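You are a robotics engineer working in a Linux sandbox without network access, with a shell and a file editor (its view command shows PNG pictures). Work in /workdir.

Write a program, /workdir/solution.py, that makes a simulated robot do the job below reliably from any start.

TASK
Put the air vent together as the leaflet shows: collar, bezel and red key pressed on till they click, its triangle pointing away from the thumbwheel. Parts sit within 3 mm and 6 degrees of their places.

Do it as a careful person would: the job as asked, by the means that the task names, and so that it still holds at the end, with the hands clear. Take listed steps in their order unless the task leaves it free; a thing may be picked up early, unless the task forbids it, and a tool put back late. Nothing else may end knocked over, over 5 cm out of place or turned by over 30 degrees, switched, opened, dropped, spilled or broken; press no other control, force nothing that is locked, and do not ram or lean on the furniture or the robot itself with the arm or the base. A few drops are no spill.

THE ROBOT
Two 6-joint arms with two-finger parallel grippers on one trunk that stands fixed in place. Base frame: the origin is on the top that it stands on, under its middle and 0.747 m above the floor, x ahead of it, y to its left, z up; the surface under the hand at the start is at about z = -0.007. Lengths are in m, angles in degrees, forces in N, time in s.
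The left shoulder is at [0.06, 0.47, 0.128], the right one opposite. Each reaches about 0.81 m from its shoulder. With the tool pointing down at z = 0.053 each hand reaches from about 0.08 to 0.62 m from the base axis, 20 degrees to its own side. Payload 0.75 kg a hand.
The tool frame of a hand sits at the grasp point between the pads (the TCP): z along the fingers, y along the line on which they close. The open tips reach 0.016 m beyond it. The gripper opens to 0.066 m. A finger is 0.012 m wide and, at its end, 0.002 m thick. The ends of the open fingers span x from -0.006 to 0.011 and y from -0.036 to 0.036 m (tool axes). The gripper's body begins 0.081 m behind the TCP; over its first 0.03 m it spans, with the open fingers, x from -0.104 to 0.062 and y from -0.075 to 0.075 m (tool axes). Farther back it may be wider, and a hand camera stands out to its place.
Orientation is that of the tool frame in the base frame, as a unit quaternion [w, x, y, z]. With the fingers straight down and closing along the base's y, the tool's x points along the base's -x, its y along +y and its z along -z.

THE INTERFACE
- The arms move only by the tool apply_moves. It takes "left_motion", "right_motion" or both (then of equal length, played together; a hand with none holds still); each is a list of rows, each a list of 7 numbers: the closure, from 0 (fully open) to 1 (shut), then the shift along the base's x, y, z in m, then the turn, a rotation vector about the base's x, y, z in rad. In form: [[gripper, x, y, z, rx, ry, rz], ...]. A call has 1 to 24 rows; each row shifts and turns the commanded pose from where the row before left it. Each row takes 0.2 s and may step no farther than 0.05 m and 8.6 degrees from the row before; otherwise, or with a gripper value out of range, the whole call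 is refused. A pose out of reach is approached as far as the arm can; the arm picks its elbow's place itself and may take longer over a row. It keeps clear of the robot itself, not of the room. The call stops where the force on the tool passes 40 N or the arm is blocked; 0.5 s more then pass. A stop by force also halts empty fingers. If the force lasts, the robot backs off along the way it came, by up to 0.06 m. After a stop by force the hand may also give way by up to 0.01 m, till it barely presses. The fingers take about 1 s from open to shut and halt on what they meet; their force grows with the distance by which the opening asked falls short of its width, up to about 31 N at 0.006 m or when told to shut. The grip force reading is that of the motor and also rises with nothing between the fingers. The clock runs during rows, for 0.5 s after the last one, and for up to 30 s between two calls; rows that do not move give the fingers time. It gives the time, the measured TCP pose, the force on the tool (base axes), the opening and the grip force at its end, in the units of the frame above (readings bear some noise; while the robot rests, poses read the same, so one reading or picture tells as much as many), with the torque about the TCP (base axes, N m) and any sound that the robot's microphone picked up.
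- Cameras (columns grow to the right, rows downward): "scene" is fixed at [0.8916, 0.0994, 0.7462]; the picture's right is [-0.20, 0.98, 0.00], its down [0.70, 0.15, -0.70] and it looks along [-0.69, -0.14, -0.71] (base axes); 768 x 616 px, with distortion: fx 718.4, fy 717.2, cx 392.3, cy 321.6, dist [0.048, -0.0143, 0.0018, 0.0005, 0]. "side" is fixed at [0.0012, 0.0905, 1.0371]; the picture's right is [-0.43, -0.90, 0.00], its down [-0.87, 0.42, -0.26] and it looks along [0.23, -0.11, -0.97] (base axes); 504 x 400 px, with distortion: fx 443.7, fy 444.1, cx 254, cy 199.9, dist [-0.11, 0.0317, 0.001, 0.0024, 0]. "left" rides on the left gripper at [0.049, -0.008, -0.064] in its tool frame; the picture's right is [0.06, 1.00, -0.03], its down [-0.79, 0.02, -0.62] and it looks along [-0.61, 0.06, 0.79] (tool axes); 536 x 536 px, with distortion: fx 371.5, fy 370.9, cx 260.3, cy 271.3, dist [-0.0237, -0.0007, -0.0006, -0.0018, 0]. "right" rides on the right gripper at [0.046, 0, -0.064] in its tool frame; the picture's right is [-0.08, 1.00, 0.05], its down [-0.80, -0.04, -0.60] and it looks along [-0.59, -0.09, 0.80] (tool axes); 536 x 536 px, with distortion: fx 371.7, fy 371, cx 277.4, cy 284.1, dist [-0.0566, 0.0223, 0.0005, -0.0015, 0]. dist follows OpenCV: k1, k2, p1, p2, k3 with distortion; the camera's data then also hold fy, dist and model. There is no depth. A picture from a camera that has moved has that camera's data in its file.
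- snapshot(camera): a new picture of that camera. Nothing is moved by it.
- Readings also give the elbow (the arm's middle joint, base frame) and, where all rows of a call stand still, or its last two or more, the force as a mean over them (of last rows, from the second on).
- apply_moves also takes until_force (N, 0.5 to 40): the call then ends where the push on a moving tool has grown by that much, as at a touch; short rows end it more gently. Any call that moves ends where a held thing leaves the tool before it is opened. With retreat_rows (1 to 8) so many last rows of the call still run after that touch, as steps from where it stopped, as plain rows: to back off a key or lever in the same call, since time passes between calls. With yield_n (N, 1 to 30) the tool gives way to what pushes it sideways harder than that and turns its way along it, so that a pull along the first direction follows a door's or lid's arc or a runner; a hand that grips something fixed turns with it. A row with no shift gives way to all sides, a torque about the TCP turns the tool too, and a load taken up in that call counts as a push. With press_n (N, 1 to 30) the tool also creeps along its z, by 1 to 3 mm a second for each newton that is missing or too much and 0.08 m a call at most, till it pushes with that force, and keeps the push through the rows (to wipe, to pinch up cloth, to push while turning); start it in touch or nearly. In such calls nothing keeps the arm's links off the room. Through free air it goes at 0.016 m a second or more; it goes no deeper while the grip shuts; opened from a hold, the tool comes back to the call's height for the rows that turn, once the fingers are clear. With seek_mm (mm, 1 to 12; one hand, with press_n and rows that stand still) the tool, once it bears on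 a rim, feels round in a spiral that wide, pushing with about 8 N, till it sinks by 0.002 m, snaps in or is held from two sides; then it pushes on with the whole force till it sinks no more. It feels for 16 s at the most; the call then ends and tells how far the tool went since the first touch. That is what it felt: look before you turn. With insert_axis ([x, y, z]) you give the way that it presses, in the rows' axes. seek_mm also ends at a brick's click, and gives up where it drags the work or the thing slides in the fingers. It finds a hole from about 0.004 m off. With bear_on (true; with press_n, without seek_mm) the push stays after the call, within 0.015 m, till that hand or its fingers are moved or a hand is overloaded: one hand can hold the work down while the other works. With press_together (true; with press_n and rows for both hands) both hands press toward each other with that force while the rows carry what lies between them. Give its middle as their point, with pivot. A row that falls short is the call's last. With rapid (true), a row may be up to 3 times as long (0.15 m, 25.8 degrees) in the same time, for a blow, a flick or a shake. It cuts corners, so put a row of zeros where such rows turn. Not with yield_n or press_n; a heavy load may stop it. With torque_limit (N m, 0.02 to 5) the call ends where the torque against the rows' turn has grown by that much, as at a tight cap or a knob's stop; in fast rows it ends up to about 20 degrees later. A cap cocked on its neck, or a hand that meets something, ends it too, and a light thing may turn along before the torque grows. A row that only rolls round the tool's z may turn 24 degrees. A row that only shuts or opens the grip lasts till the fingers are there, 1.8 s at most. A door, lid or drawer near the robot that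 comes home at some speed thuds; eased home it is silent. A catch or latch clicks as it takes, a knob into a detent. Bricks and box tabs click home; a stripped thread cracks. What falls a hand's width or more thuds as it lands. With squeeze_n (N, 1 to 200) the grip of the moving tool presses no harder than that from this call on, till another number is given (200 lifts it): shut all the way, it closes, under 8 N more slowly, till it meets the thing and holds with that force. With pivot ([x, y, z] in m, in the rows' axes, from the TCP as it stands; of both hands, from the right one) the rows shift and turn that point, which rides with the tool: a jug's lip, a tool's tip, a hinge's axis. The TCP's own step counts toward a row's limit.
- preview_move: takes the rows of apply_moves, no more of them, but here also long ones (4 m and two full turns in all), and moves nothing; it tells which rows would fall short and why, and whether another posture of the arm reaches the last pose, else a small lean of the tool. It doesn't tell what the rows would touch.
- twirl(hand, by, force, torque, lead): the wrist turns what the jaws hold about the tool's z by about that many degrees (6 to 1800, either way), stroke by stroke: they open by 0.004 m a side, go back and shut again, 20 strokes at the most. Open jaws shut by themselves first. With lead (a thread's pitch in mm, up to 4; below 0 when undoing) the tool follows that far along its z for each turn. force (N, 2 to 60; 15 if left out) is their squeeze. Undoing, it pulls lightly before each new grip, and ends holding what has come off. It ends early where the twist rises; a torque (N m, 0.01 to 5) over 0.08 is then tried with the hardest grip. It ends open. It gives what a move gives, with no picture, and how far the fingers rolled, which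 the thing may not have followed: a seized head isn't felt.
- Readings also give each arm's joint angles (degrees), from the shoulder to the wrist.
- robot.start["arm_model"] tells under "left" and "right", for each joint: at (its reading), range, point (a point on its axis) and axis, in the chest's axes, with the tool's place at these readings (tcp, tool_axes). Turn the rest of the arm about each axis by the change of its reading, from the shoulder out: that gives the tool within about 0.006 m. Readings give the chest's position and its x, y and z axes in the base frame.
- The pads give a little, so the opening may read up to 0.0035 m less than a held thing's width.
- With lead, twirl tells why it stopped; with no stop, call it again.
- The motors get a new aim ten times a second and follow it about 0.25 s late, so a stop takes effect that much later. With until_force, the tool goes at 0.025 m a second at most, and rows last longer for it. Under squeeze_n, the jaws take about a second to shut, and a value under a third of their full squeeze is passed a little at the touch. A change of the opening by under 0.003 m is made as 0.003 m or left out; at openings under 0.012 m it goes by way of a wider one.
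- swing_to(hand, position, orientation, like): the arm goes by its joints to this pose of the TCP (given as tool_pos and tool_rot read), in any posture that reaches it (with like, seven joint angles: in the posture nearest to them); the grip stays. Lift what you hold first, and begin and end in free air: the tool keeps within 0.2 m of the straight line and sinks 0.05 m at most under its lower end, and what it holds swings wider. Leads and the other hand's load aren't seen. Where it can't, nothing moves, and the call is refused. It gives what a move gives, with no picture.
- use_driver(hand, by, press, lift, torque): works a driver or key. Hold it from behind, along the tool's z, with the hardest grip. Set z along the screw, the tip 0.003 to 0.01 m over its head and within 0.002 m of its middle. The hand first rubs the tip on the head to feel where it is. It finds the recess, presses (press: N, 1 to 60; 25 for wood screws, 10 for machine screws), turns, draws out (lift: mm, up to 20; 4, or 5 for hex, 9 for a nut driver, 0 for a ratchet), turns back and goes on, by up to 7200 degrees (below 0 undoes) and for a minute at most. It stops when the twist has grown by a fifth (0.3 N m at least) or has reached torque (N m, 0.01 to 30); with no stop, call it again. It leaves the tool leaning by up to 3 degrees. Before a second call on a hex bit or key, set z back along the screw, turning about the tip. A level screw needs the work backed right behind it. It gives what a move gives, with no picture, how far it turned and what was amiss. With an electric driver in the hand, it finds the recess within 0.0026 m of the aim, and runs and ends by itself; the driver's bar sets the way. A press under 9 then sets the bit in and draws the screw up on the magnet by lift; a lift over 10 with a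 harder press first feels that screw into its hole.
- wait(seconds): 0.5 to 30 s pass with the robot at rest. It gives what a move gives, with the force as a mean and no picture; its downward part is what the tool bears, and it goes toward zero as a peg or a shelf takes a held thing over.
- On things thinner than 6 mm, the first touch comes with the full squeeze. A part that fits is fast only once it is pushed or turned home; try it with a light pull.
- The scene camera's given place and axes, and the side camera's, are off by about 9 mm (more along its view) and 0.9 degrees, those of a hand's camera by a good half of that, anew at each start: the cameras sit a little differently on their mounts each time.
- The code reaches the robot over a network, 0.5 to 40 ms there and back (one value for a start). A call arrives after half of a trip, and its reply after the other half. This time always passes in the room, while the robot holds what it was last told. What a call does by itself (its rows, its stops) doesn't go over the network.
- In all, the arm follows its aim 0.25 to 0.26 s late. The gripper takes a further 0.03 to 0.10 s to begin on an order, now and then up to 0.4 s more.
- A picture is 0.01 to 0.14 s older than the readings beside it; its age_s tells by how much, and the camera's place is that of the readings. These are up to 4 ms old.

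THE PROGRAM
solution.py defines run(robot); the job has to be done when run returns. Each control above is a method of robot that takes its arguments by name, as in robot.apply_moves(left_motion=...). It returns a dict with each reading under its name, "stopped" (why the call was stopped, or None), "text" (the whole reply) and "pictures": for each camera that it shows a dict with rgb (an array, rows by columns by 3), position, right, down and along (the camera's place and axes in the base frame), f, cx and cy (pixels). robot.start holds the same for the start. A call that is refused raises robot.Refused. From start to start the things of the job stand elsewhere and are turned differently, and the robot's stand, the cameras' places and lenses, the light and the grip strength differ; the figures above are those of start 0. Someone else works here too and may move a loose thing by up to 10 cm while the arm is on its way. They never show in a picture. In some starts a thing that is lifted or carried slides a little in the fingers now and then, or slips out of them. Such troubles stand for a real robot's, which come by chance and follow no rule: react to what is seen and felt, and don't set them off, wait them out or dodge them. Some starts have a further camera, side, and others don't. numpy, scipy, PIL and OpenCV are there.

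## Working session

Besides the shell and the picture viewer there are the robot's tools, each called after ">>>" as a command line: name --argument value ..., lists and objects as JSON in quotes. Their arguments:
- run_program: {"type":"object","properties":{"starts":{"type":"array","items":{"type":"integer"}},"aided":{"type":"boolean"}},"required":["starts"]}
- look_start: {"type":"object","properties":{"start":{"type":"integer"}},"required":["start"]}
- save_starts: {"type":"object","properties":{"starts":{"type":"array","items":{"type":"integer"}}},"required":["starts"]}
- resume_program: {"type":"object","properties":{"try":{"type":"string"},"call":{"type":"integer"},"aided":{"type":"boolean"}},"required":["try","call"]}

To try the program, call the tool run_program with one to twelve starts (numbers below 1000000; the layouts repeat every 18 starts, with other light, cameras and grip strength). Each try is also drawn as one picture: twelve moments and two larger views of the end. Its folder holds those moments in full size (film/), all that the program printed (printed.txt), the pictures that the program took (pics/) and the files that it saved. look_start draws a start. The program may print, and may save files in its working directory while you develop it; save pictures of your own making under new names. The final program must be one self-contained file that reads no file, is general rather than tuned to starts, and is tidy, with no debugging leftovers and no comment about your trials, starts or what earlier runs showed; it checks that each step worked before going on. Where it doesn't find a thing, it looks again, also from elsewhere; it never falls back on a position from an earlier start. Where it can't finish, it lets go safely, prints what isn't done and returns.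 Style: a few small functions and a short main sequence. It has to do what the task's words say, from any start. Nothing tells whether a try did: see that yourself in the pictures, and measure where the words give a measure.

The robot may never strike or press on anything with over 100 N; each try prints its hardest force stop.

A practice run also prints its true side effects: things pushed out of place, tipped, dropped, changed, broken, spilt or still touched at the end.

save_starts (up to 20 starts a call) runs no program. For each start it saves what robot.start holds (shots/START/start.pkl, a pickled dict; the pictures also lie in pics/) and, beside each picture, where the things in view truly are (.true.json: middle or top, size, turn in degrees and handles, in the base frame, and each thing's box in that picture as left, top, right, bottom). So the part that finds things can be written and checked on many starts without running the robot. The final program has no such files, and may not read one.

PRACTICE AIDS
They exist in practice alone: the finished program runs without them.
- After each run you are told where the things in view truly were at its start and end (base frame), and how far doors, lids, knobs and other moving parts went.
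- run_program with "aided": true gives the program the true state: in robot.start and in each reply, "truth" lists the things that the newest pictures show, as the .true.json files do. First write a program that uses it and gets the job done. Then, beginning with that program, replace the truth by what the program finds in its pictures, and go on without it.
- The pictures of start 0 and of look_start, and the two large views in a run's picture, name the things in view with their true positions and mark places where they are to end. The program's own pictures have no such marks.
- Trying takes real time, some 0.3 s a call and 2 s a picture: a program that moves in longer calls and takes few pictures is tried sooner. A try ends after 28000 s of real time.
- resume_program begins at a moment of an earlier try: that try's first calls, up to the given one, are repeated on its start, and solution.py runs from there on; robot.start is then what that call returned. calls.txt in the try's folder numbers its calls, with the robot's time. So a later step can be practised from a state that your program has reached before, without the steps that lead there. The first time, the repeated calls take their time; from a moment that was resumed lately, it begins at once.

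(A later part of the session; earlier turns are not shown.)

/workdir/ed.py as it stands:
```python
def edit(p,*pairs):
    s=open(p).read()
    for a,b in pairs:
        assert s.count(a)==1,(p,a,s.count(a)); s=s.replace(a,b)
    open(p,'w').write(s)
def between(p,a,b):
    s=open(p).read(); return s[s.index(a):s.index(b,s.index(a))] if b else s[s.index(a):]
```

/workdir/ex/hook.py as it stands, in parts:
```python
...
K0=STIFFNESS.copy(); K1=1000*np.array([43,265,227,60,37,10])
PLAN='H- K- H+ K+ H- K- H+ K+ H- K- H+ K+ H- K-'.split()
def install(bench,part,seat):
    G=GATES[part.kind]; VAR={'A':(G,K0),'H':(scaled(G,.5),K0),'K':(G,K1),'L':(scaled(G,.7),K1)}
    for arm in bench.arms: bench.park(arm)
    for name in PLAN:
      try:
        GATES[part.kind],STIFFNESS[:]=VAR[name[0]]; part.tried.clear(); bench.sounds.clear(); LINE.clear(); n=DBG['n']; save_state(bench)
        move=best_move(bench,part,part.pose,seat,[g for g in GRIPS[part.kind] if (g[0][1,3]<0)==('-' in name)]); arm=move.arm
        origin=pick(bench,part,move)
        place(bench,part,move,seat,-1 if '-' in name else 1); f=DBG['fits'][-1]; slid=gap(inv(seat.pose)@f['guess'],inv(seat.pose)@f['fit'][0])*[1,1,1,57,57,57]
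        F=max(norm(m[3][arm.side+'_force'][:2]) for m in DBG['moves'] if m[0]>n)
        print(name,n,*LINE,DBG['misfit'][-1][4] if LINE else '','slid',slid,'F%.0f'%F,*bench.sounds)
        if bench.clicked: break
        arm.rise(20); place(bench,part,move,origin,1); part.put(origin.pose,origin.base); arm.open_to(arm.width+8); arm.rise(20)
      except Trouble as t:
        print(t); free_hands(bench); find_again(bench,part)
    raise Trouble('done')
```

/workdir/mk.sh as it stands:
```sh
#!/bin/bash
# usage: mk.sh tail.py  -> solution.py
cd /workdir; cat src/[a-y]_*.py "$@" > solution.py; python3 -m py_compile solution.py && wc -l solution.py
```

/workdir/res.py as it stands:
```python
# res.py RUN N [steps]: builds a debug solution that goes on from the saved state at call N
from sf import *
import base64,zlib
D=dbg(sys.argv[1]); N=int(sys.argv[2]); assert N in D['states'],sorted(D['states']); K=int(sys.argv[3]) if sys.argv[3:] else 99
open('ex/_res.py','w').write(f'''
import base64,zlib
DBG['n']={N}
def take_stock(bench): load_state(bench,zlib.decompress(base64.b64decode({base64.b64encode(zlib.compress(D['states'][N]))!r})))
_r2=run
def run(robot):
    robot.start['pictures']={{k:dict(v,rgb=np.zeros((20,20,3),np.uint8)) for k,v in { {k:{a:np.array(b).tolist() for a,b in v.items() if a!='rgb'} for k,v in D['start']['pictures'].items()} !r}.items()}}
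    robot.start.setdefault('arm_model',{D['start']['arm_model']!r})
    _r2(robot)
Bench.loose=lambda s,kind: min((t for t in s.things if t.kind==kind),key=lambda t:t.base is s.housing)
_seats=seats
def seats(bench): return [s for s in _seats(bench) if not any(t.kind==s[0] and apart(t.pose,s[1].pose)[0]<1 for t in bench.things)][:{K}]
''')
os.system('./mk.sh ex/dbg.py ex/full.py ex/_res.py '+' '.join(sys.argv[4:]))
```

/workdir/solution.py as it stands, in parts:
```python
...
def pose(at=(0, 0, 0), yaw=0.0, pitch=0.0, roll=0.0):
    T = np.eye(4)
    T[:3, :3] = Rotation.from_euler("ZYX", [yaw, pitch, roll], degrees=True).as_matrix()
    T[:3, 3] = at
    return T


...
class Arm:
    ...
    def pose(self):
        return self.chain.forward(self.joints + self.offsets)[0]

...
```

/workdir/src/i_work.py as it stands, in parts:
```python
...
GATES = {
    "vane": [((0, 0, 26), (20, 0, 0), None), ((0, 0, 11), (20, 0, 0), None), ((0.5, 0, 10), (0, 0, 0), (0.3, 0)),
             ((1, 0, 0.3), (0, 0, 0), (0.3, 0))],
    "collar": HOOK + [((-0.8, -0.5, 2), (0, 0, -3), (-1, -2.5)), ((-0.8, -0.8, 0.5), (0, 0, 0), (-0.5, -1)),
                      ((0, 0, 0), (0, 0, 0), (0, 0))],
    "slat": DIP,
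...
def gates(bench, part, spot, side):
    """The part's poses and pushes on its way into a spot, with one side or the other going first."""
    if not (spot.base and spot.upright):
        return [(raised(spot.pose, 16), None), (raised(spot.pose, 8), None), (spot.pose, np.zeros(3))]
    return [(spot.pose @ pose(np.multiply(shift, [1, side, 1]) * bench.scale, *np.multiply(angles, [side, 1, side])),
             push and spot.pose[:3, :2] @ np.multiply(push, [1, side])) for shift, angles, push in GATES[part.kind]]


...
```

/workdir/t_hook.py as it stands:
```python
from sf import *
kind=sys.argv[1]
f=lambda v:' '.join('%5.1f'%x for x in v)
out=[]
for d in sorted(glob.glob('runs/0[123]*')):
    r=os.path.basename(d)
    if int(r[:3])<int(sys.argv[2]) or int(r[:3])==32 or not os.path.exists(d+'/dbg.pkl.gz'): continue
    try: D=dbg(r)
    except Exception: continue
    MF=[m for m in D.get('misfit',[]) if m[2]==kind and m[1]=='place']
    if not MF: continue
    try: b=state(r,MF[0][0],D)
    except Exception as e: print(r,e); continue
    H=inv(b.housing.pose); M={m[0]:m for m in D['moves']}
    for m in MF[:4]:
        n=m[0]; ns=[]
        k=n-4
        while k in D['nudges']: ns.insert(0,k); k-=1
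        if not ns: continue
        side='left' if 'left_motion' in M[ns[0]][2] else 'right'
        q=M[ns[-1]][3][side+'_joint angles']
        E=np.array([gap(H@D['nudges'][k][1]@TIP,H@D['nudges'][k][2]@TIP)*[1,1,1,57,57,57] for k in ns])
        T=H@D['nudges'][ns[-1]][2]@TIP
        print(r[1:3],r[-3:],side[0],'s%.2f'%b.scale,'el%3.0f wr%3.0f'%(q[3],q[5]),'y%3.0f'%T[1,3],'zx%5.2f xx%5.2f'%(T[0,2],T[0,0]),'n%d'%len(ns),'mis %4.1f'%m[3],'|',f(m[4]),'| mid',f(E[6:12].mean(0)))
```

>>> resume_program --try "035_start417" --call 676 --aided true

```text
start 417: the program ran to its end; ended at 1720 s after 994 calls; force stops 0; side effects: none; picture: runs/044_start417/film.png
truly, at the start (base frame, m): short vane middle [0.044, 0.276, 0.017], turned -124.0 degrees; short vane middle [0.072, 0.257, 0.017], turned -124.0 degrees; short vane middle [0.101, 0.238, 0.017], turned -124.0 degrees; short vane middle [0.129, 0.219, 0.017], turned -124.0 degrees; short vane middle [0.157, 0.2, 0.017], turned -123.0 degrees; long slat middle [0.169, -0.242, 0.017], turned 118.0 degrees; tabbed slat middle [0.197, -0.227, 0.02], turned 118.0 degrees; long slat middle [0.141, -0.257, 0.017], turned 118.0 degrees; long slat middle [0.226, -0.212, 0.017], turned 117.0 degrees; thumbwheel middle [0.355, -0.105, 0.012], turned 81.0 degrees; vent collar middle [0.352, 0.306, 0.013], turned 98.0 degrees; vent bezel middle [0.381, -0.303, 0.004], turned -76.0 degrees; hazard key middle [0.44, -0.099, 0.001], turned -14.0 degrees; vent housing middle [0.264, 0.018, 0.022], turned -80.0 degrees; wheel stand middle [0.406, 0.015, 0.009], turned -40.0 degrees; slat stand middle [0.183, -0.235, 0.009], turned -62.0 degrees
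truly, at the end (base frame, m): short vane middle [0.252, 0.089, 0.034], turned 10.0 degrees; short vane middle [0.257, 0.062, 0.034], turned 10.0 degrees; short vane middle [0.261, 0.035, 0.034], turned -169.0 degrees; short vane middle [0.267, 0.007, 0.034], turned -169.0 degrees; short vane middle [0.272, -0.02, 0.034], turned -169.0 degrees; long slat middle [0.271, 0.036, 0.067], turned -80.0 degrees; tabbed slat middle [0.252, 0.033, 0.07], turned -80.0 degrees; long slat middle [0.234, 0.029, 0.067], turned -80.0 degrees; long slat middle [0.289, 0.039, 0.067], turned -80.0 degrees; thumbwheel middle [0.264, -0.062, 0.07], turned -79.0 degrees; vent collar middle [0.265, 0.017, 0.055], turned -80.0 degrees; vent bezel middle [0.4, -0.317, 0.004], turned -75.0 degrees; hazard key middle [0.44, -0.099, 0.001], turned -14.0 degrees; slat stand middle [0.182, -0.235, 0.009], turned -63.0 degrees; vane stand middle [0.1, 0.238, 0.009], turned 55.0 degrees; detailing brush middle [0.521, 0.448, 0.004], turned -66.0 degrees
H- 680 p10.7 [ 1.9  3.9  7.8  2.6  0.6 -0.3] slid [-0.3  0.6  6.7  2.2  0.8 -0.2] F21
K- 753 p1.1 [0.5 0.6 0.5 0.3 0.3 0. ] slid [ 1.  -0.5 -0.5  0.1 -0.1 -0.2] F22
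H+ 827 p2.3 [ 0.5 -0.7  1.7 -0.6 -0.1 -0.2] slid [ 0.1  0.1  0.7 -0.2 -0.  -0.3] F27
K+ 900 p2.2 [ 0.2 -0.4  1.2 -0.7  0.3 -0. ] slid [-0.3 -0.1  0.8 -0.7  0.4 -0.2] F26
H- 969 p1.7 [0.2 0.3 0.8 0.3 0.4 0.4] slid [ 0.2 -0.3 -0.6  0.2  0.3  0.2] F21
K- 1035 p1.1 [0.1 0.6 0.6 0.3 0.2 0.1] slid [ 0.4 -0.2  0.1  0.5 -0.   0.2] F22
H+ 1106 p1.9 [ 0.3 -0.5  1.2 -0.3  0.3 -0.1] slid [ 0.3  0.1  0.7 -0.1  0.2 -0.2] F26
K+ 1176 p10.7 [-1.6 -5.5  8.6 -2.9 -0.   0.4] slid [ 2.  -0.3  2.  -2.8 -0.3 -0.3] F25
H- 1249 p8.7 [0.3 1.  3.5 2.9 2.  0.2] slid [-0.4  0.3  2.2  2.6  2.3 -0.1] F21
K- 1312 p5.9 [-1.   0.1  2.   1.4  1.9  0.1] slid [-0.3  0.1  2.4  1.4  2.1  0.1] F24
H+ 1386 p2.6 [ 0.8 -0.6  2.4 -0.3  0.  -0.3] slid [ 0.  -0.   0.6 -0.2 -0.  -0.3] F26
K+ 1456 p4.8 [ 0.5 -0.   4.2 -0.4  0.2 -0.1] slid [-0.3  0.   0.7 -0.2  0.3 -0.2] F28
H- 1524 p1.4 [0.5 0.1 1.  0.1 0.3 0.4] slid [ 0.3 -0.2 -0.1 -0.   0.5  0.1] F22
K- 1590 p1.3 [ 0.6  0.5  0.7  0.5 -0.2 -0. ] slid [ 0.6 -0.4 -0.   0.6 -0.3  0.1] F23
Stopped: done. Not done: bezel.
1670 1381 s 200 MB
```

```bash
cd /workdir && ./mk.sh > /dev/null; sed -i 's/0\[123\]\*/0[1234]*/' t_hook.py; python3 t_hook.py collar 19 | awk '{for(i=1;i<=NF;i++) if($i=="mis") printf "%s:%s ", $2, $(i+1)}'; echo; python3 - <<'E'
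from ed import edit
edit('ex/hook.py',("PLAN='H- K- H+ K+ H- K- H+ K+ H- K- H+ K+ H- K-'","PLAN='H+ H- A+ A- H+ H- A+ A- H+ H- A+ A- H+ H-'"),("-1 if '-' in name else 1","-1 if '-' in name and part.kind=='bezel' else 1"))
E
python3 res.py 020_start324 331 1 ex/hook.py
```

```text
315:1.7 316:4.9 316:7.1 316:1.1 317:0.8 318:1.2 319:1.8 320:1.9 321:1.6 322:1.5 323:2.5 324:9.8 324:8.9 324:1.8 325:1.8 325:7.5 325:8.1 325:9.0 325:8.9 327:1.7 328:3.7 330:1.6 331:2.3 325:1.8 329:1.8 330:1.9 332:3.4 333:4.0 333:1.7 341:3.1 334:3.0 342:1.3 344:3.0 345:1.3 395:1.9 335:3.0 336:1.2 337:0.8 338:1.8 339:3.5 340:2.9 343:2.2 399:2.5 417:3.2 324:1.5 324:1.6 324:3.2 324:2.1 330:1.4 331:1.5 333:1.7 357:2.2 375:1.3 417:4.4 
1535 solution.py/workdir/t_hook.py:24: RuntimeWarning: Mean of empty slice.
  print(r[1:3],r[-3:],side[0],'s%.2f'%b.scale,'el%3.0f wr%3.0f'%(q[3],q[5]),'y%3.0f'%T[1,3],'zx%5.2f xx%5.2f'%(T[0,2],T[0,0]),'n%d'%len(ns),'mis %4.1f'%m[3],'|',f(m[4]),'| mid',f(E[6:12].mean(0)))
numpy/_core/_methods.py:136: RuntimeWarning: invalid value encountered in divide
  ret = um.true_divide(
```

>>> resume_program --try "020_start324" --call 331 --aided true

```text
start 324: the program ran to its end; ended at 1305 s after 944 calls; force stops 0; side effects: none; picture: runs/045_start324/film.png
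truly, at the start (base frame, m): short vane middle [0.292, 0.276, 0.014], turned 177.0 degrees; short vane middle [0.29, 0.244, 0.014], turned 177.0 degrees; short vane middle [0.288, 0.212, 0.014], turned 177.0 degrees; short vane middle [0.286, 0.18, 0.014], turned 177.0 degrees; short vane middle [0.284, 0.147, 0.014], turned 177.0 degrees; long slat middle [0.204, -0.237, 0.014], turned 77.0 degrees; tabbed slat middle [0.234, -0.244, 0.017], turned -103.0 degrees; long slat middle [0.175, -0.23, 0.014], turned 77.0 degrees; long slat middle [0.263, -0.251, 0.014], turned -103.0 degrees; thumbwheel middle [0.161, -0.095, 0.01], turned -39.0 degrees; vent collar middle [0.435, 0.183, 0.011], turned -102.0 degrees; vent bezel middle [0.432, -0.256, 0.002], turned -95.0 degrees; hazard key middle [0.49, -0.087, -0.001], turned 54.0 degrees; vent housing middle [0.297, -0.002, 0.019], turned -90.0 degrees; vane stand middle [0.288, 0.212, 0.007], turned -3.0 degrees; wheel stand middle [0.437, -0.008, 0.009], turned -134.0 degrees
truly, at the end (base frame, m): short vane middle [0.296, -0.037, 0.03], turned 0.0 degrees; short vane middle [0.296, -0.01, 0.03], turned 0.0 degrees; short vane middle [0.296, 0.016, 0.03], turned 0.0 degrees; short vane middle [0.296, 0.042, 0.03], turned 0.0 degrees; short vane middle [0.296, 0.068, 0.03], turned 0.0 degrees; long slat middle [0.204, -0.237, 0.014], turned 77.0 degrees; tabbed slat middle [0.234, -0.244, 0.017], turned -103.0 degrees; long slat middle [0.175, -0.23, 0.014], turned 77.0 degrees; long slat middle [0.263, -0.251, 0.014], turned -103.0 degrees; thumbwheel middle [0.161, -0.095, 0.01], turned -39.0 degrees; vent collar middle [0.475, 0.249, 0.011], turned -103.0 degrees; vent bezel middle [0.432, -0.256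, 0.002], turned -95.0 degrees; hazard key middle [0.49, -0.087, -0.001], turned 54.0 degrees; slat stand middle [0.219, -0.24, 0.007], turned -103.0 degrees; vane stand middle [0.289, 0.212, 0.007], turned -3.0 degrees; vent housing middle [0.296, -0.002, 0.019], turned -90.0 degrees
H+ 335 p8.2 [ 5.2 -2.3  8.1 -0.1 -0.1 -0.2] slid [ 0.   0.2  1.2 -0.2  1.  -0.1] F24
H- 411 p2.7 [-0.2 -0.   2.4  0.2  0.1  0. ] slid [-0.3 -0.1  0.5  0.3  0.1  0.1] F26
A+ 480 p1.8 [ 0.8  0.5  1.4 -0.3  0.1 -0.2] slid [-0.3 -0.3 -0.2 -0.4  0.6 -0.1] F27
A- 548 p1.4 [ 0.6 -0.4  1.   0.1 -0.2  0.1] slid [-0.   0.2  0.2  0.2 -0.1  0. ] F30
the collar is not where it was
H- 656 p2.6 [-0.2 -0.1  1.9  0.2 -0.4  0.1] slid [ 0.3 -0.1  0.   0.2 -0.4  0.1] F26
A+ 719 p2.1 [ 0.2 -0.4  1.6 -0.2  0.2 -0.1] slid [-0.1  0.  -0.3 -0.2  0.2 -0.1] F27
A- 791 p1.9 [ 0.3 -0.4  1.4  0.1 -0.2  0. ] slid [ 0.3 -0.  -0.1 -0.  -0.2  0. ] F28
H+ 866 p1.6 [ 0.5 -0.8  1.4 -0.2 -0.  -0.1] slid [ 0.7  0.2  0.3 -0.   0.1  0. ] F26
H- 935 p4.6 [ 0.9 -0.   2.5  0.7 -1.   0.1] slid [ 0.2  0.2  0.4  0.5 -0.6  0. ] F24
A+ 1008 p1.2 [ 0.3 -0.2  0.9 -0.3 -0.1 -0.2] slid [-0.2  0.1 -0.1 -0.1  0.2 -0.1] F29
A- 1087 p4.8 [-0.4 -0.9  2.4  0.6  1.2  0.1] slid [-0.7  0.2  1.2  0.6  1.3 -0. ] F31
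neither hand can get at the collar
H- 1197 p4.1 [ 0.2 -0.4  2.   0.6  1.   0. ] slid [-0.8  0.1  1.   0.4  1.4  0. ] F25
Stopped: done. Not done: collar.
1275 1058 s 200 MB
```

```bash
cd /workdir && python3 - <<'E'
from ed import edit
edit('src/i_work.py',
('''    return [(spot.pose @ pose(np.multiply(shift, [1, side, 1]) * bench.scale, *np.multiply(angles, [side, 1, side])),
             push and spot.pose[:3, :2] @ np.multiply(push, [1, side])) for shift, angles, push in GATES[part.kind]]
''','''    axes = spot.pose[:3, :2] * [1, side] * (0.5 if part.kind == "bezel" else 1)  # the bezel's shallow grip bears less
    return [(spot.pose @ pose(np.multiply(shift, [1, side, 1]) * bench.scale, *np.multiply(angles, [side, 1, side])),
             push and axes @ push) for shift, angles, push in GATES[part.kind]]
'''))
E
./mk.sh; awk 'length>120' solution.py; cat src/h_find.py
```

```text
1424 solution.py


# ---------------------------------------------------------------- finding the things, and calibrating

OVERVIEWS = ((92, 250), (70, 260), (48, 250), (26, 220))
CLOSER_VIEWS = ((80, 130, 230, 30), (35, 130, 230, 30), (84, 350, 190, 15), (98, 300, 190, 15), (62, 420, 220, 12),
                (44, 400, 220, 12), (22, 380, 260, 12), (112, 220))
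# The ways in which things lie on the table, the usual one first, and the heights at which a dropped part may lie.
LIES = {
    "housing": [pose((0, 0, 8))],
    "vane": [pose((0, 0, 2), roll=90)], "slat": [pose((0, 0, 2), roll=90)], "tabbed slat": [pose((0, 0, 3), roll=94)],
    "thumbwheel": [pose((0, 0, 17)), pose((0, 0, 14.4), pitch=56), pose((0, 0, 16), pitch=28)],
    "key": [pose(), pose((0, 0, 13), pitch=180)]
    + [pose((0, 0, 10.5 if by % 180 else 12), pitch=90) @ pose(yaw=by) for by in (0, 90, 180, 270)],
}
LEDGES = (0, 10, 32, 52, 80)


def survey(bench, perches):
    """Pictures of the table from both hands."""
    views = []
    for arm in bench.arms:
        bench.park(bench.other(arm))
        arm.closure = 0.0
        for numbers in perches:
            bench.travel(arm, perch(arm, *numbers))
            views.append((arm, arm.joints, bench.look(arm)))
    return views


def posed(shots):
    for arm, joints, view in shots:
        view.pose = arm.chain.forward(joints + arm.offsets)[0] @ arm.mount
    return [view for _, _, view in shots]


def fixed_views(bench):
    """Pictures from the room's cameras, whose poses are corrected on the housing once that is known."""
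    for arm in bench.arms:
        bench.park(arm)
    views = [bench.picture(name) for name in ("scene", "side") if name in bench.robot.start["pictures"]]
    return bench.aligned(views) if bench.housing else views


def search(views, shape, height, spread, yaws):
    """The poses at which one or other of these pictures seems to show a shape."""
    hints = sorted((hint for view in views for hint in sweep(view, shape, height, yaws)[:2]), key=lambda h: -h[0])
    for _, view, rough in hints[:7]:
        rough = fit([view], shape, rough, spread, count=1).pose
        for T in [rough @ pose(yaw=by) for by in range(0, 360 if np.ptp(yaws) > 180 else 1, 30)]:
            found = polish([view], shape, T, T, spread)
            if found.score > 0.68:
                yield found.pose


def support(views, shape, T, others):
    """How well the pictures together bear out that a shape stands at T."""
    checks = [polish([view], shape, T, T, doubt(2, 0.5), others) for view in views]
    return sum(f.count * max(f.score - 0.55, 0) for f in checks)


def calibrate(bench, housing):
    """Looks at the housing from all round, to learn the joints' offsets, the cameras' mounts and the parts' size."""
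    mounts, sightings = [arm.mount for arm in bench.arms], []
    given = np.r_[np.zeros(24), housing[:2, 3], 0, yaw_of(housing), 1]
    loose = np.r_[np.tile([.02, .01, .01, .05, .03, .05, 5, 5, 5, .006, .006, .006], 2), 30, 30, 8, 3, .05]

    def misses(x):
        seen = [gap(bench.arms[k].chain.forward(joints + x[12 * k:][:6])[0] @ moved(mounts[k], x[12 * k + 6:][:6])
                    @ stretched(sight, x[28]), pose(x[24:27], x[27])) for k, joints, sight in sightings]
        return np.r_[np.ravel(np.array(seen) * [2, 2, 2, 300, 300, 300]), (x - given) / loose]

    def adopt(x):
        x = least_squares(misses, x, x_scale=loose, loss="soft_l1", ftol=1e-4).x
        for k, arm in enumerate(bench.arms):
            arm.offsets, arm.mount = x[12 * k:][:6], moved(mounts[k], x[12 * k + 6:][:6])
        return x

    x = given.copy()
    for k, arm in enumerate(bench.arms):
        bench.park(bench.other(arm))
        views = []
        for angles in ((0, -12), (0, 15), (-70, 25), (-140, 35), (-90, -10), (90, -10), (140, 35), (70, 25)):
            T = first_free(bench, arm, (vantage(arm, x[24:27] + [0, 0, 18], distance, *angles, lean)
                                        for distance in (225, 280) for lean in range(0, 45, 5)))
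            if T is None:
                continue
            bench.travel(arm, T)
            view, spread = bench.look(arm), doubt(15, 3) if len(views) < 4 else doubt(6, 1.5)
            found = fit([view], SHAPES["housing"].scaled(x[28]), pose(x[24:27], x[27]), spread)
            if found.score > 0.68:
                views.append(view)
                sightings.append((k, arm.joints, stretched(inv(view.pose) @ found.pose, 1 / x[28])))
                x = adopt(x)
        if len(views) < 4:
            raise Trouble("the housing was not seen well enough to calibrate on")
        for view in views:
            view.mask[:] = 1
        found = max((fit_mount(view, arm.mount, arm.width) for view in views), key=lambda f: f.score)
        if found.score > 0.7:
            given[12 * k + 6:][:3], loose[12 * k + 6:][:3] = gap(mounts[k], found.pose)[:3], 0.1
            x = adopt(x)
    bench.scale, bench.table = x[28], x[26] - 8 * x[28]
    bench.housing = Thing("housing", bench.scale)
    bench.housing.put(pose(x[24:27], x[27]))
    bench.things.append(bench.housing)


def candidates(bench, thing, views, height):
    """Poses at which a thing may lie this high over the table, each with a weight that favours its usual lie."""
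    yaws = range(-130, -45, 6) if thing.kind == "leaflet" else range(0, 360, 9)
    tilt = 5 if height else 0.5
    spread = doubt((6, 6, 1.5 + tilt), (tilt, tilt, 4)) if bench.housing else doubt(15, 3)
    for n, lie in enumerate(stretched(lie, bench.scale) for lie in LIES.get(thing.kind, [pose()])):
        for T in search(views, bench.loaded(thing).at(lie), bench.table + height * bench.scale, spread, yaws):
            if thing.kind not in BLADES or bench.room(thing, T @ lie).min() > 2:  # any wall's edge looks like a blade
                yield T @ lie, 1 if n else 2


def locate(bench, thing, views=None):
    """Looks for a thing in the given pictures and, while in doubt, in more from elsewhere. Tells if it was found."""
    shape, seen, found = bench.loaded(thing), [], []
    most, enough = 0, 200 if thing.kind in BLADES else 55
    for look in (lambda: views or posed(survey(bench, OVERVIEWS)), lambda: posed(survey(bench, CLOSER_VIEWS)),
                 lambda: fixed_views(bench)):
        new = look()
        seen += new
        for height in LEDGES if thing.tried and thing.kind not in BLADES else LEDGES[:1]:
            found += candidates(bench, thing, new, height)
            for T, weight in found:
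                weight *= support(seen, shape, T, bench.around(thing, T))
                if weight > most:
                    most = weight
                    thing.put(T)
            if most > 2 * enough:
                return True
    return most > enough


def likeliest_tabs(views, poses):
    """Sorts the slats' poses by how much the brightness changes along their middles, as a tab makes it do."""
    points = np.array([(x, y, z) for y in (-3, 0, 3) for z in (9, 12, 15) for x in range(-24, 25, 3)])
    changes = np.zeros(len(poses))
    for view in views:
        pixels = np.vstack([view.project(apply(inv(view.pose) @ T, points)) for T in poses])
        if view.usable(pixels).all():
            brightness = np.log(read(view.red_blue, pixels[None]).sum(2) + 30).reshape(len(poses), 9, -1)
            changes += np.abs(np.diff(brightness)).sum((1, 2))
    return [poses[i] for i in np.argsort(-changes)]


def take_stock(bench):
    """Finds the housing, calibrates on it, and finds everything else."""
    shots, housing = survey(bench, OVERVIEWS), Thing("housing", 1)
    if not locate(bench, housing, posed(shots)):
        raise Trouble("the housing was not found")
    calibrate(bench, housing.pose)
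    views = posed(shots)
    for kind in ("leaflet", "vane stand", "slat stand", "collar", "bezel", "key", "thumbwheel"):
        thing = Thing(kind, 1 if kind == "leaflet" else bench.scale, pose((0, 0, -500)))
        bench.things += [thing] + [Thing(kind.split()[0], bench.scale, pose((0, y, 28 - PIN_DEPTH)), thing)
                                   for y in {"vane stand": VANE_RACK, "slat stand": SLAT_RACK}.get(kind, ())]
        if not locate(bench, thing, views):
            raise Trouble(f"the {kind} was not found")
    slats = [t for t in bench.things if t.kind == "slat"]
    for slat, T in zip(slats, likeliest_tabs(views, [t.pose for t in slats])):
        slat.place = slat.slot.place = inv(slat.base.pose) @ T
    slats[0].kind, slats[0].shape = "tabbed slat", SHAPES["tabbed slat"].scaled(bench.scale)
    fixed_views(bench)
```

```bash
cd /workdir && cp solution.py old/solution_046.py && tail -5 solution.py && python3 -c "import solution"
```

```text
            if tabbed.base is bench.housing and not straighten(bench, tabbed):
                steps = unjam(bench, tabbed) + steps
    except (Trouble, robot.Refused) as trouble:
        print(f"Stopped: {trouble}. Not done: {', '.join(kind for kind, _ in steps)}.")
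    free_hands(bench)
```

>>> run_program --starts '[420,421,422,423,424,425,426]'

```text
start 420: the program ran to its end; ended at 1144 s after 1026 calls; force stops 0; side effects: none; picture: runs/046_start420/film.png
truly, at the start (base frame, m): short vane middle [0.315, 0.244, 0.011], turned 178.0 degrees; short vane middle [0.313, 0.212, 0.011], turned 178.0 degrees; short vane middle [0.312, 0.181, 0.011], turned 178.0 degrees; short vane middle [0.311, 0.149, 0.011], turned 178.0 degrees; short vane middle [0.31, 0.117, 0.011], turned 178.0 degrees; long slat middle [0.278, -0.373, 0.011], turned -95.0 degrees; tabbed slat middle [0.189, -0.365, 0.014], turned 85.0 degrees; long slat middle [0.248, -0.37, 0.011], turned 85.0 degrees; long slat middle [0.219, -0.368, 0.011], turned -95.0 degrees; thumbwheel middle [0.444, -0.048, 0.007], turned -70.0 degrees; vent collar middle [0.456, 0.175, 0.008], turned -78.0 degrees; vent bezel middle [0.404, -0.296, 0.0], turned -106.0 degrees; hazard key middle [0.082, 0.121, -0.003], turned -32.0 degrees; vent housing middle [0.3, -0.069, 0.016], turned -92.0 degrees; vane stand middle [0.312, 0.181, 0.004], turned -2.0 degrees; wheel stand middle [0.419, -0.11, 0.004], turned -104.0 degrees
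truly, at the end (base frame, m): short vane middle [0.299, -0.103, 0.027], turned -2.0 degrees; short vane middle [0.3, -0.078, 0.027], turned -2.0 degrees; short vane middle [0.301, -0.053, 0.027], turned -2.0 degrees; short vane middle [0.302, -0.027, 0.027], turned -2.0 degrees; short vane middle [0.303, -0.001, 0.027], turned -2.0 degrees; long slat middle [0.327, -0.054, 0.058], turned 88.0 degrees; tabbed slat middle [0.292, -0.052, 0.061], turned -92.0 degrees; long slat middle [0.274, -0.052, 0.058], turned 88.0 degrees; long slat middle [0.309, -0.053, 0.058], turned 88.0 degrees; thumbwheel middle [0.284, -0.141, 0.061], turned -92.0 degrees; vent collar middle [0.3, -0.069, 0.047], turned -92.0 degrees; vent bezel middle [0.3, -0.069, 0.069], turned -92.0 degrees; hazard key middle [0.319, -0.142, 0.08], turned -92.0 degrees; slat stand middle [0.234, -0.366, 0.004], turned -95.0 degrees; vane stand middle [0.312, 0.183, 0.004], turned -2.0 degrees; vent housing middle [0.3, -0.069, 0.016], turned -92.0 degrees
the key is not where it was; looking again

start 421: the program ran to its end; ended at 1127 s after 1051 calls; force stops 0; side effects: none; picture: runs/046_start421/film.png
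truly, at the start (base frame, m): short vane middle [0.252, -0.205, 0.015], turned -167.0 degrees; short vane middle [0.259, -0.235, 0.015], turned -167.0 degrees; short vane middle [0.266, -0.266, 0.015], turned -167.0 degrees; short vane middle [0.273, -0.297, 0.015], turned -167.0 degrees; short vane middle [0.281, -0.327, 0.015], turned -167.0 degrees; long slat middle [0.08, 0.291, 0.015], turned 152.0 degrees; tabbed slat middle [0.052, 0.239, 0.018], turned 152.0 degrees; long slat middle [0.038, 0.213, 0.015], turned 152.0 degrees; long slat middle [0.066, 0.265, 0.015], turned 152.0 degrees; thumbwheel middle [0.153, 0.07, 0.01], turned -124.0 degrees; vent collar middle [0.339, 0.235, 0.011], turned -66.0 degrees; vent bezel middle [0.552, -0.217, 0.003], turned 4.0 degrees; hazard key middle [0.091, 0.025, 0.0], turned -72.0 degrees; vane stand middle [0.266, -0.266, 0.007], turned 13.0 degrees; vent housing middle [0.241, 0.033, 0.019], turned -79.0 degrees; wheel stand middle [0.417, 0.033, 0.007], turned -55.0 degrees
truly, at the end (base frame, m): short vane middle [0.248, -0.001, 0.031], turned -168.0 degrees; short vane middle [0.244, 0.024, 0.031], turned -169.0 degrees; short vane middle [0.238, 0.049, 0.031], turned 12.0 degrees; short vane middle [0.233, 0.074, 0.031], turned 11.0 degrees; short vane middle [0.228, 0.099, 0.031], turned 11.0 degrees; long slat middle [0.212, 0.043, 0.061], turned 101.0 degrees; tabbed slat middle [0.23, 0.047, 0.064], turned -79.0 degrees; long slat middle [0.264, 0.054, 0.061], turned -79.0 degrees; long slat middle [0.247, 0.05, 0.061], turned 101.0 degrees; thumbwheel middle [0.242, -0.041, 0.064], turned 101.0 degrees; vent collar middle [0.241, 0.033, 0.05], turned -79.0 degrees; vent bezel middle [0.241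, 0.033, 0.072], turned -79.0 degrees; hazard key middle [0.276, -0.033, 0.083], turned -79.0 degrees; vane stand middle [0.266, -0.266, 0.007], turned 13.0 degrees; slat stand middle [0.06, 0.253, 0.007], turned -29.0 degrees; detailing brush middle [0.452, 0.567, 0.004], turned -86.0 degrees

start 422: the program ran to its end; ended at 906 s after 885 calls; force stops 1, the hardest at 40 N; side effects: none; picture: runs/046_start422/film.png
truly, at the start (base frame, m): short vane middle [0.218, 0.329, 0.014], turned -159.0 degrees; short vane middle [0.23, 0.298, 0.014], turned -159.0 degrees; short vane middle [0.242, 0.267, 0.014], turned 22.0 degrees; short vane middle [0.254, 0.237, 0.014], turned -159.0 degrees; short vane middle [0.266, 0.206, 0.014], turned -159.0 degrees; long slat middle [0.193, -0.274, 0.014], turned 90.0 degrees; tabbed slat middle [0.162, -0.274, 0.017], turned 90.0 degrees; long slat middle [0.255, -0.274, 0.014], turned 90.0 degrees; long slat middle [0.224, -0.274, 0.014], turned 90.0 degrees; thumbwheel middle [0.137, -0.149, 0.009], turned 84.0 degrees; vent collar middle [0.375, 0.276, 0.01], turned -85.0 degrees; vent bezel middle [0.422, -0.418, 0.001], turned 160.0 degrees; hazard key middle [0.39, 0.037, -0.002], turned -12.0 degrees; vent housing middle [0.25, -0.019, 0.019], turned -83.0 degrees; wheel stand middle [0.42, -0.053, 0.006], turned -103.0 degrees; leaflet middle [0.584, -0.005, 0.124], turned -82.0 degrees
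truly, at the end (base frame, m): short vane middle [0.241, 0.052, 0.03], turned -173.0 degrees; short vane middle [0.245, 0.025, 0.03], turned -173.0 degrees; short vane middle [0.249, -0.001, 0.03], turned 7.0 degrees; short vane middle [0.252, -0.028, 0.03], turned -173.0 degrees; short vane middle [0.255, -0.054, 0.03], turned -173.0 degrees; long slat middle [0.221, -0.005, 0.063], turned 97.0 degrees; tabbed slat middle [0.239, -0.003, 0.066], turned 97.0 degrees; long slat middle [0.275, 0.003, 0.063], turned 97.0 degrees; long slat middle [0.257, -0.001, 0.063], turned 97.0 degrees; thumbwheel middle [0.245, -0.094, 0.066], turned 97.0 degrees; vent collar middle [0.25, -0.019, 0.051], turned -83.0 degrees; vent bezel middle [0.25, -0.019, 0.074], turned -83.0 degrees; hazard key middle [0.282, -0.091, 0.086], turned -83.0 degrees; slat stand middle [0.208, -0.275, 0.006], turned -90.0 degrees; vane stand middle [0.242, 0.27, 0.006], turned 22.0 degrees; vent housing middle [0.25, -0.019, 0.019], turned -83.0 degrees

start 423: the program ran to its end; ended at 960 s after 909 calls; force stops 0; side effects: none; picture: runs/046_start423/film.png
truly, at the start (base frame, m): short vane middle [0.076, 0.285, 0.017], turned -171.0 degrees; short vane middle [0.081, 0.253, 0.017], turned -171.0 degrees; short vane middle [0.085, 0.222, 0.017], turned -171.0 degrees; short vane middle [0.09, 0.19, 0.017], turned -171.0 degrees; short vane middle [0.095, 0.158, 0.017], turned -171.0 degrees; long slat middle [0.078, -0.262, 0.017], turned 100.0 degrees; tabbed slat middle [0.107, -0.257, 0.02], turned 100.0 degrees; long slat middle [0.167, -0.246, 0.017], turned 100.0 degrees; long slat middle [0.137, -0.251, 0.017], turned 100.0 degrees; thumbwheel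 middle [0.324, 0.013, 0.012], turned 154.0 degrees; vent collar middle [0.232, 0.225, 0.013], turned -78.0 degrees; vent bezel middle [0.346, -0.27, 0.005], turned -97.0 degrees; hazard key middle [0.318, 0.129, 0.002], turned 151.0 degrees; wheel stand middle [0.391, -0.09, 0.011], turned -113.0 degrees; leaflet middle [0.521, 0.025, 0.128], turned -82.0 degrees; vent housing middle [0.195, -0.024, 0.022], turned -82.0 degrees
truly, at the end (base frame, m): short vane middle [0.185, 0.045, 0.033], turned -172.0 degrees; short vane middle [0.189, 0.019, 0.033], turned 8.0 degrees; short vane middle [0.193, -0.006, 0.033], turned -172.0 degrees; short vane middle [0.197, -0.032, 0.033], turned -172.0 degrees; short vane middle [0.201, -0.058, 0.033], turned -172.0 degrees; long slat middle [0.202, -0.005, 0.064], turned 98.0 degrees; tabbed slat middle [0.184, -0.007, 0.067], turned 98.0 degrees; long slat middle [0.22, -0.003, 0.064], turned 98.0 degrees; long slat middle [0.166, -0.011, 0.064], turned 98.0 degrees; thumbwheel middle [0.192, -0.099, 0.067], turned 98.0 degrees; vent collar middle [0.195, -0.024, 0.053], turned -82.0 degrees; vent bezel middle [0.195, -0.024, 0.075], turned -82.0 degrees; hazard key middle [0.227, -0.093, 0.086], turned -82.0 degrees; slat stand middle [0.121, -0.255, 0.009], turned -80.0 degrees; detailing brush middle [0.453, 0.428, 0.007], turned -58.0 degrees; vane stand middle [0.085, 0.223, 0.009], turned 9.0 degrees

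start 424: the program ran to its end; ended at 1214 s after 1363 calls; force stops 0; side effects: none; picture: runs/046_start424/film.png
truly, at the start (base frame, m): short vane middle [0.105, 0.297, 0.011], turned -159.0 degrees; short vane middle [0.115, 0.27, 0.011], turned -159.0 degrees; short vane middle [0.126, 0.242, 0.011], turned -159.0 degrees; short vane middle [0.136, 0.214, 0.011], turned -159.0 degrees; short vane middle [0.147, 0.187, 0.011], turned -159.0 degrees; long slat middle [0.273, -0.257, 0.011], turned 92.0 degrees; tabbed slat middle [0.328, -0.255, 0.013], turned 92.0 degrees; long slat middle [0.245, -0.258, 0.011], turned 92.0 degrees; long slat middle [0.3, -0.256, 0.011], turned 92.0 degrees; thumbwheel middle [0.309, 0.013, 0.007], turned -13.0 degrees; vent collar middle [0.392, 0.314, 0.007], turned -122.0 degrees; vent bezel middle [0.484, -0.363, 0.0], turned 166.0 degrees; hazard key middle [0.284, 0.111, -0.003], turned -64.0 degrees; wheel stand middle [0.351, -0.053, 0.004], turned -62.0 degrees; leaflet middle [0.522, -0.051, 0.123], turned -88.0 degrees; vent housing middle [0.22, -0.046, 0.015], turned -87.0 degrees
truly, at the end (base frame, m): short vane middle [0.22, -0.054, 0.025], turned 3.0 degrees; short vane middle [0.219, -0.03, 0.025], turned 4.0 degrees; short vane middle [0.218, -0.006, 0.025], turned 3.0 degrees; short vane middle [0.216, 0.018, 0.025], turned 3.0 degrees; long slat middle [0.194, -0.031, 0.054], turned 93.0 degrees; tabbed slat middle [0.21, -0.03, 0.057], turned 93.0 degrees; long slat middle [0.243, -0.029, 0.054], turned 93.0 degrees; long slat middle [0.227, -0.03, 0.054], turned 93.0 degrees; thumbwheel middle [0.21, -0.114, 0.057], turned -86.0 degrees; vent collar middle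 [0.219, -0.046, 0.044], turned -87.0 degrees; vent bezel middle [0.219, -0.046, 0.064], turned -87.0 degrees; hazard key middle [0.243, -0.112, 0.075], turned -87.0 degrees; slat stand middle [0.286, -0.255, 0.004], turned -87.0 degrees; vane stand middle [0.125, 0.244, 0.004], turned 21.0 degrees; vent housing middle [0.219, -0.046, 0.015], turned -87.0 degrees; detailing brush middle [0.547, 0.388, 0.002], turned -34.0 degrees
the key is not where it was; looking again

start 425: the program ran to its end; ended at 1153 s after 1002 calls; force stops 0; side effects: none; picture: runs/046_start425/film.png
truly, at the start (base frame, m): short vane middle [0.097, 0.238, 0.017], turned 177.0 degrees; short vane middle [0.095, 0.203, 0.017], turned 177.0 degrees; short vane middle [0.093, 0.169, 0.017], turned 177.0 degrees; short vane middle [0.092, 0.135, 0.017], turned 177.0 degrees; short vane middle [0.09, 0.1, 0.017], turned 177.0 degrees; long slat middle [0.251, -0.233, 0.017], turned 84.0 degrees; tabbed slat middle [0.187, -0.226, 0.02], turned 84.0 degrees; long slat middle [0.155, -0.223, 0.017], turned 84.0 degrees; long slat middle [0.219, -0.23, 0.017], turned 84.0 degrees; thumbwheel middle [0.391, 0.019, 0.012], turned -15.0 degrees; vent collar middle [0.351, 0.382, 0.013], turned -150.0 degrees; vent bezel middle [0.427, -0.25, 0.004], turned -99.0 degrees; hazard key middle [0.386, 0.188, 0.0], turned -146.0 degrees; vent housing middle [0.265, -0.006, 0.021], turned -79.0 degrees; wheel stand middle [0.444, -0.043, 0.009], turned -49.0 degrees; leaflet middle [0.587, 0.055, 0.126], turned -79.0 degrees
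truly, at the end (base frame, m): short vane middle [0.267, -0.015, 0.034], turned 11.0 degrees; short vane middle [0.262, 0.012, 0.034], turned 11.0 degrees; short vane middle [0.256, 0.04, 0.034], turned 12.0 degrees; long slat middle [0.289, 0.017, 0.067], turned -79.0 degrees; tabbed slat middle [0.252, 0.01, 0.07], turned 101.0 degrees; long slat middle [0.271, 0.014, 0.067], turned 101.0 degrees; long slat middle [0.233, 0.007, 0.067], turned 101.0 degrees; thumbwheel middle [0.265, -0.086, 0.07], turned -78.0 degrees; vent collar middle [0.264, -0.005, 0.055], turned -79.0 degrees; vent bezel middle [0.264, -0.005, 0.079], turned -79.0 degrees; hazard key middle [0.303, -0.078, 0.091], turned -78.0 degrees; slat stand middle [0.202, -0.228, 0.009], turned -96.0 degrees; vane stand middle [0.093, 0.172, 0.009], turned -2.0 degrees; detailing brush middle [0.509, 0.513, 0.005], turned -27.0 degrees; vent housing middle [0.264, -0.005, 0.021], turned -79.0 degrees
the key is not where it was; looking again

start 426: the program ran to its end; ended at 1143 s after 1389 calls; force stops 0; side effects: none; picture: runs/046_start426/film.png
truly, at the start (base frame, m): short vane middle [0.224, 0.294, 0.011], turned -164.0 degrees; short vane middle [0.232, 0.265, 0.011], turned -164.0 degrees; short vane middle [0.24, 0.237, 0.011], turned -164.0 degrees; short vane middle [0.248, 0.208, 0.011], turned -164.0 degrees; short vane middle [0.256, 0.18, 0.011], turned -164.0 degrees; long slat middle [0.247, -0.247, 0.011], turned 123.0 degrees; tabbed slat middle [0.2, -0.277, 0.014], turned 123.0 degrees; long slat middle [0.177, -0.293, 0.011], turned 123.0 degrees; long slat middle [0.224, -0.262, 0.011], turned 123.0 degrees; thumbwheel middle [0.372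, 0.082, 0.007], turned 132.0 degrees; vent collar middle [0.396, 0.252, 0.008], turned 113.0 degrees; vent bezel middle [0.415, -0.375, 0.0], turned 170.0 degrees; hazard key middle [0.119, 0.286, -0.003], turned -16.0 degrees; vent housing middle [0.275, -0.028, 0.015], turned -83.0 degrees; wheel stand middle [0.422, -0.12, 0.004], turned -31.0 degrees; leaflet middle [0.57, -0.058, 0.123], turned -76.0 degrees
truly, at the end (base frame, m): long slat middle [0.248, -0.016, 0.054], turned 98.0 degrees; tabbed slat middle [0.265, -0.014, 0.057], turned 98.0 degrees; long slat middle [0.297, -0.01, 0.054], turned -82.0 degrees; long slat middle [0.281, -0.012, 0.054], turned 98.0 degrees; thumbwheel middle [0.272, -0.097, 0.057], turned -82.0 degrees; vent collar middle [0.275, -0.028, 0.044], turned -82.0 degrees; vent bezel middle [0.275, -0.028, 0.065], turned -82.0 degrees; hazard key middle [0.304, -0.092, 0.075], turned -83.0 degrees; slat stand middle [0.21, -0.271, 0.004], turned -56.0 degrees; vane stand middle [0.239, 0.239, 0.004], turned 16.0 degrees; wheel stand middle [0.422, -0.12, 0.004], turned -31.0 degrees; vent housing middle [0.275, -0.028, 0.015], turned -82.0 degrees
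the thumbwheel is not where it was; looking again
```

```bash
cd /workdir && cat endv.py; python3 endv.py 046
```

```text
import sys,glob,os,json,numpy as np,cv2
rows=[]
for d in sorted(glob.glob(f'runs/{sys.argv[1]}*')):
    f=max(glob.glob(d+'/pics/*_scene.png'),key=lambda p:int(os.path.basename(p).split('_')[0]))
    J=json.load(open(f[:-3]+'json')); im=cv2.imread(f); b,g,r=im.transpose(2,0,1).astype(float)
    def px(p):
        p=np.array([J['right'],J['down'],J['along']])@(np.array(p)-J['position']); return p[:2]/p[2]*J['f']+[J['cx'],J['cy']],J['f']/p[2]
    c0,s=px([.27,-.09,.08]); c1,_=px([.25,-.02,.06])
    m=cv2.GaussianBlur(((r>1.5*g)&(r>1.5*b)&(r>110)).astype(np.float32),(0,0),4)
    Y,X=np.indices(m.shape); m*=np.exp(-((X-c0[0])**2+(Y-c0[1])**2)/2/(0.08*s)**2)
    y,x=np.unravel_index(m.argmax(),m.shape); h=int(.14*s)
    c=cv2.getRectSubPix(im,(2*h,2*h),(float(x+c1[0]-c0[0]),float(y+c1[1]-c0[1])))
    r=cv2.resize((255*(c/255.)**0.8).astype(np.uint8),(400,400),interpolation=cv2.INTER_CUBIC)
    cv2.putText(r,d[-3:],(5,20),0,0.7,(0,255,255),2); rows.append(r)
n=4 if len(rows)>6 else 3
while len(rows)%n: rows.append(rows[0]*0)
cv2.imwrite('v/end.png',np.vstack([np.hstack(rows[i:i+n]) for i in range(0,len(rows),n)]))
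```

View /workdir/v/end.png

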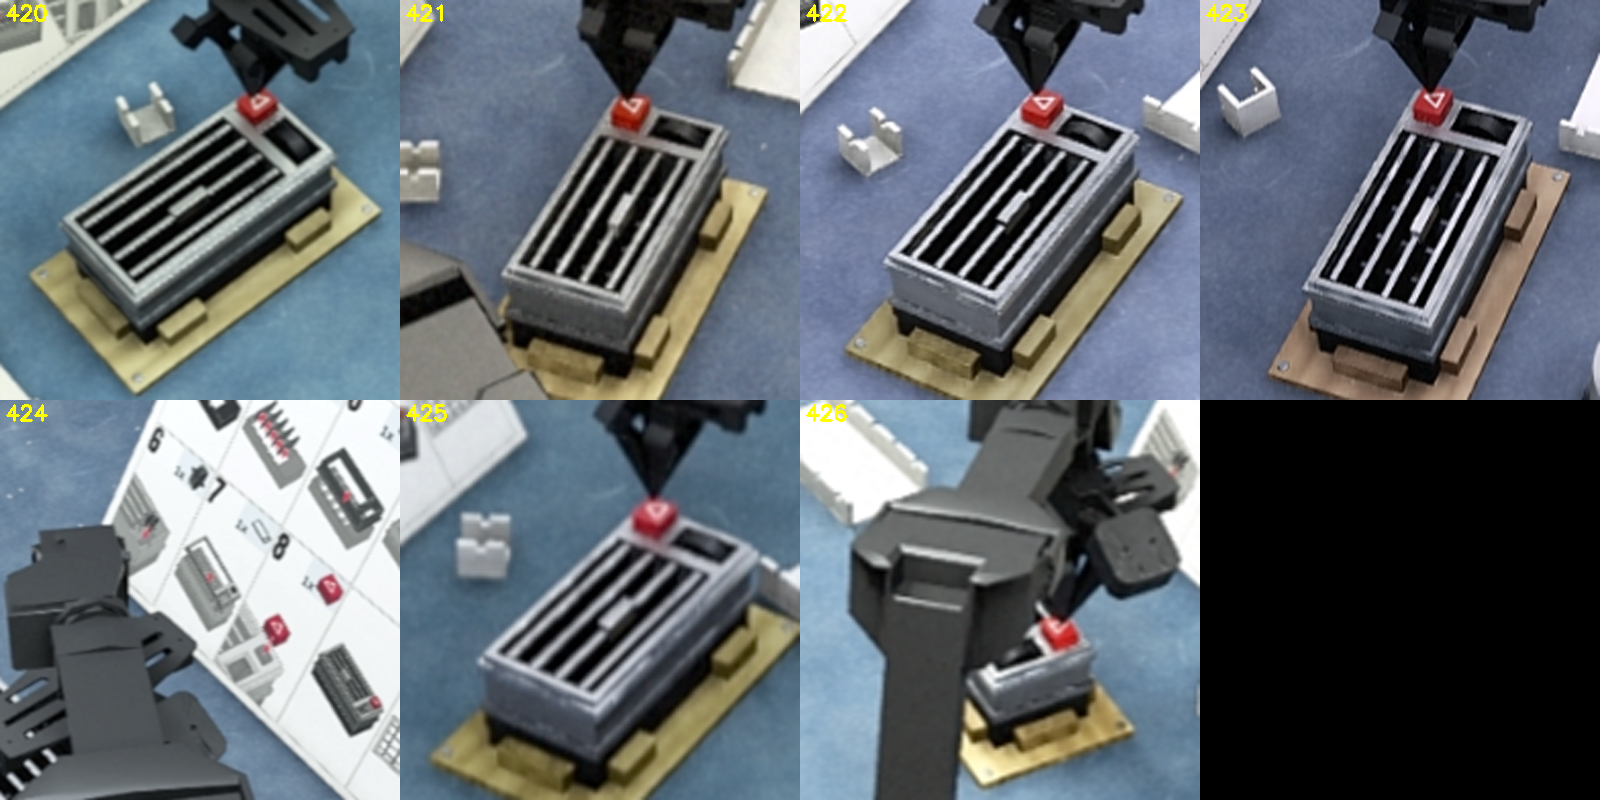

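```bash
cd /workdir && grep -v "apply_moves$\|snapshot" runs/046_start422/calls.txt | grep -v swing | head; tail -3 runs/046_start422/calls.txt; ls runs/046_start424/film; cat > endh.py <<'E'
import sys,glob,os,numpy as np,cv2
ims=[]
for r in sys.argv[1:]:
    d=glob.glob(f'runs/*_start{r}')[-1]; d=sorted(glob.glob(f'runs/*_start{r}'))[-1]; col=[]
    for s in ('left','right'):
        f=max(glob.glob(d+f'/pics/*_{s}.png'),key=lambda p:int(os.path.basename(p).split('_')[0]))
        im=(255*(cv2.resize(cv2.imread(f),(536,536))/255.)**0.6).astype(np.uint8); cv2.putText(im,r+s,(5,20),0,0.7,(0,255,255),2); col.append(im)
    ims.append(np.vstack(col))
cv2.imwrite('v/end.png',np.hstack(ims))
E
python3 endh.py 424 425 426
```

```text
267 321.6 s preview_move
268 321.6 s preview_move
402 455.9 s preview_move
468 513.7 s preview_move
469 513.8 s preview_move
883 900.6 s apply_moves
884 905.6 s apply_moves
885 906.3 s swing_to
00_0s.png
01_101s.png
02_251s.png
03_392s.png
04_560s.png
05_650s.png
06_743s.png
07_849s.png
08_941s.png
09_1042s.png
10_1169s.png
11_1214s.png
```

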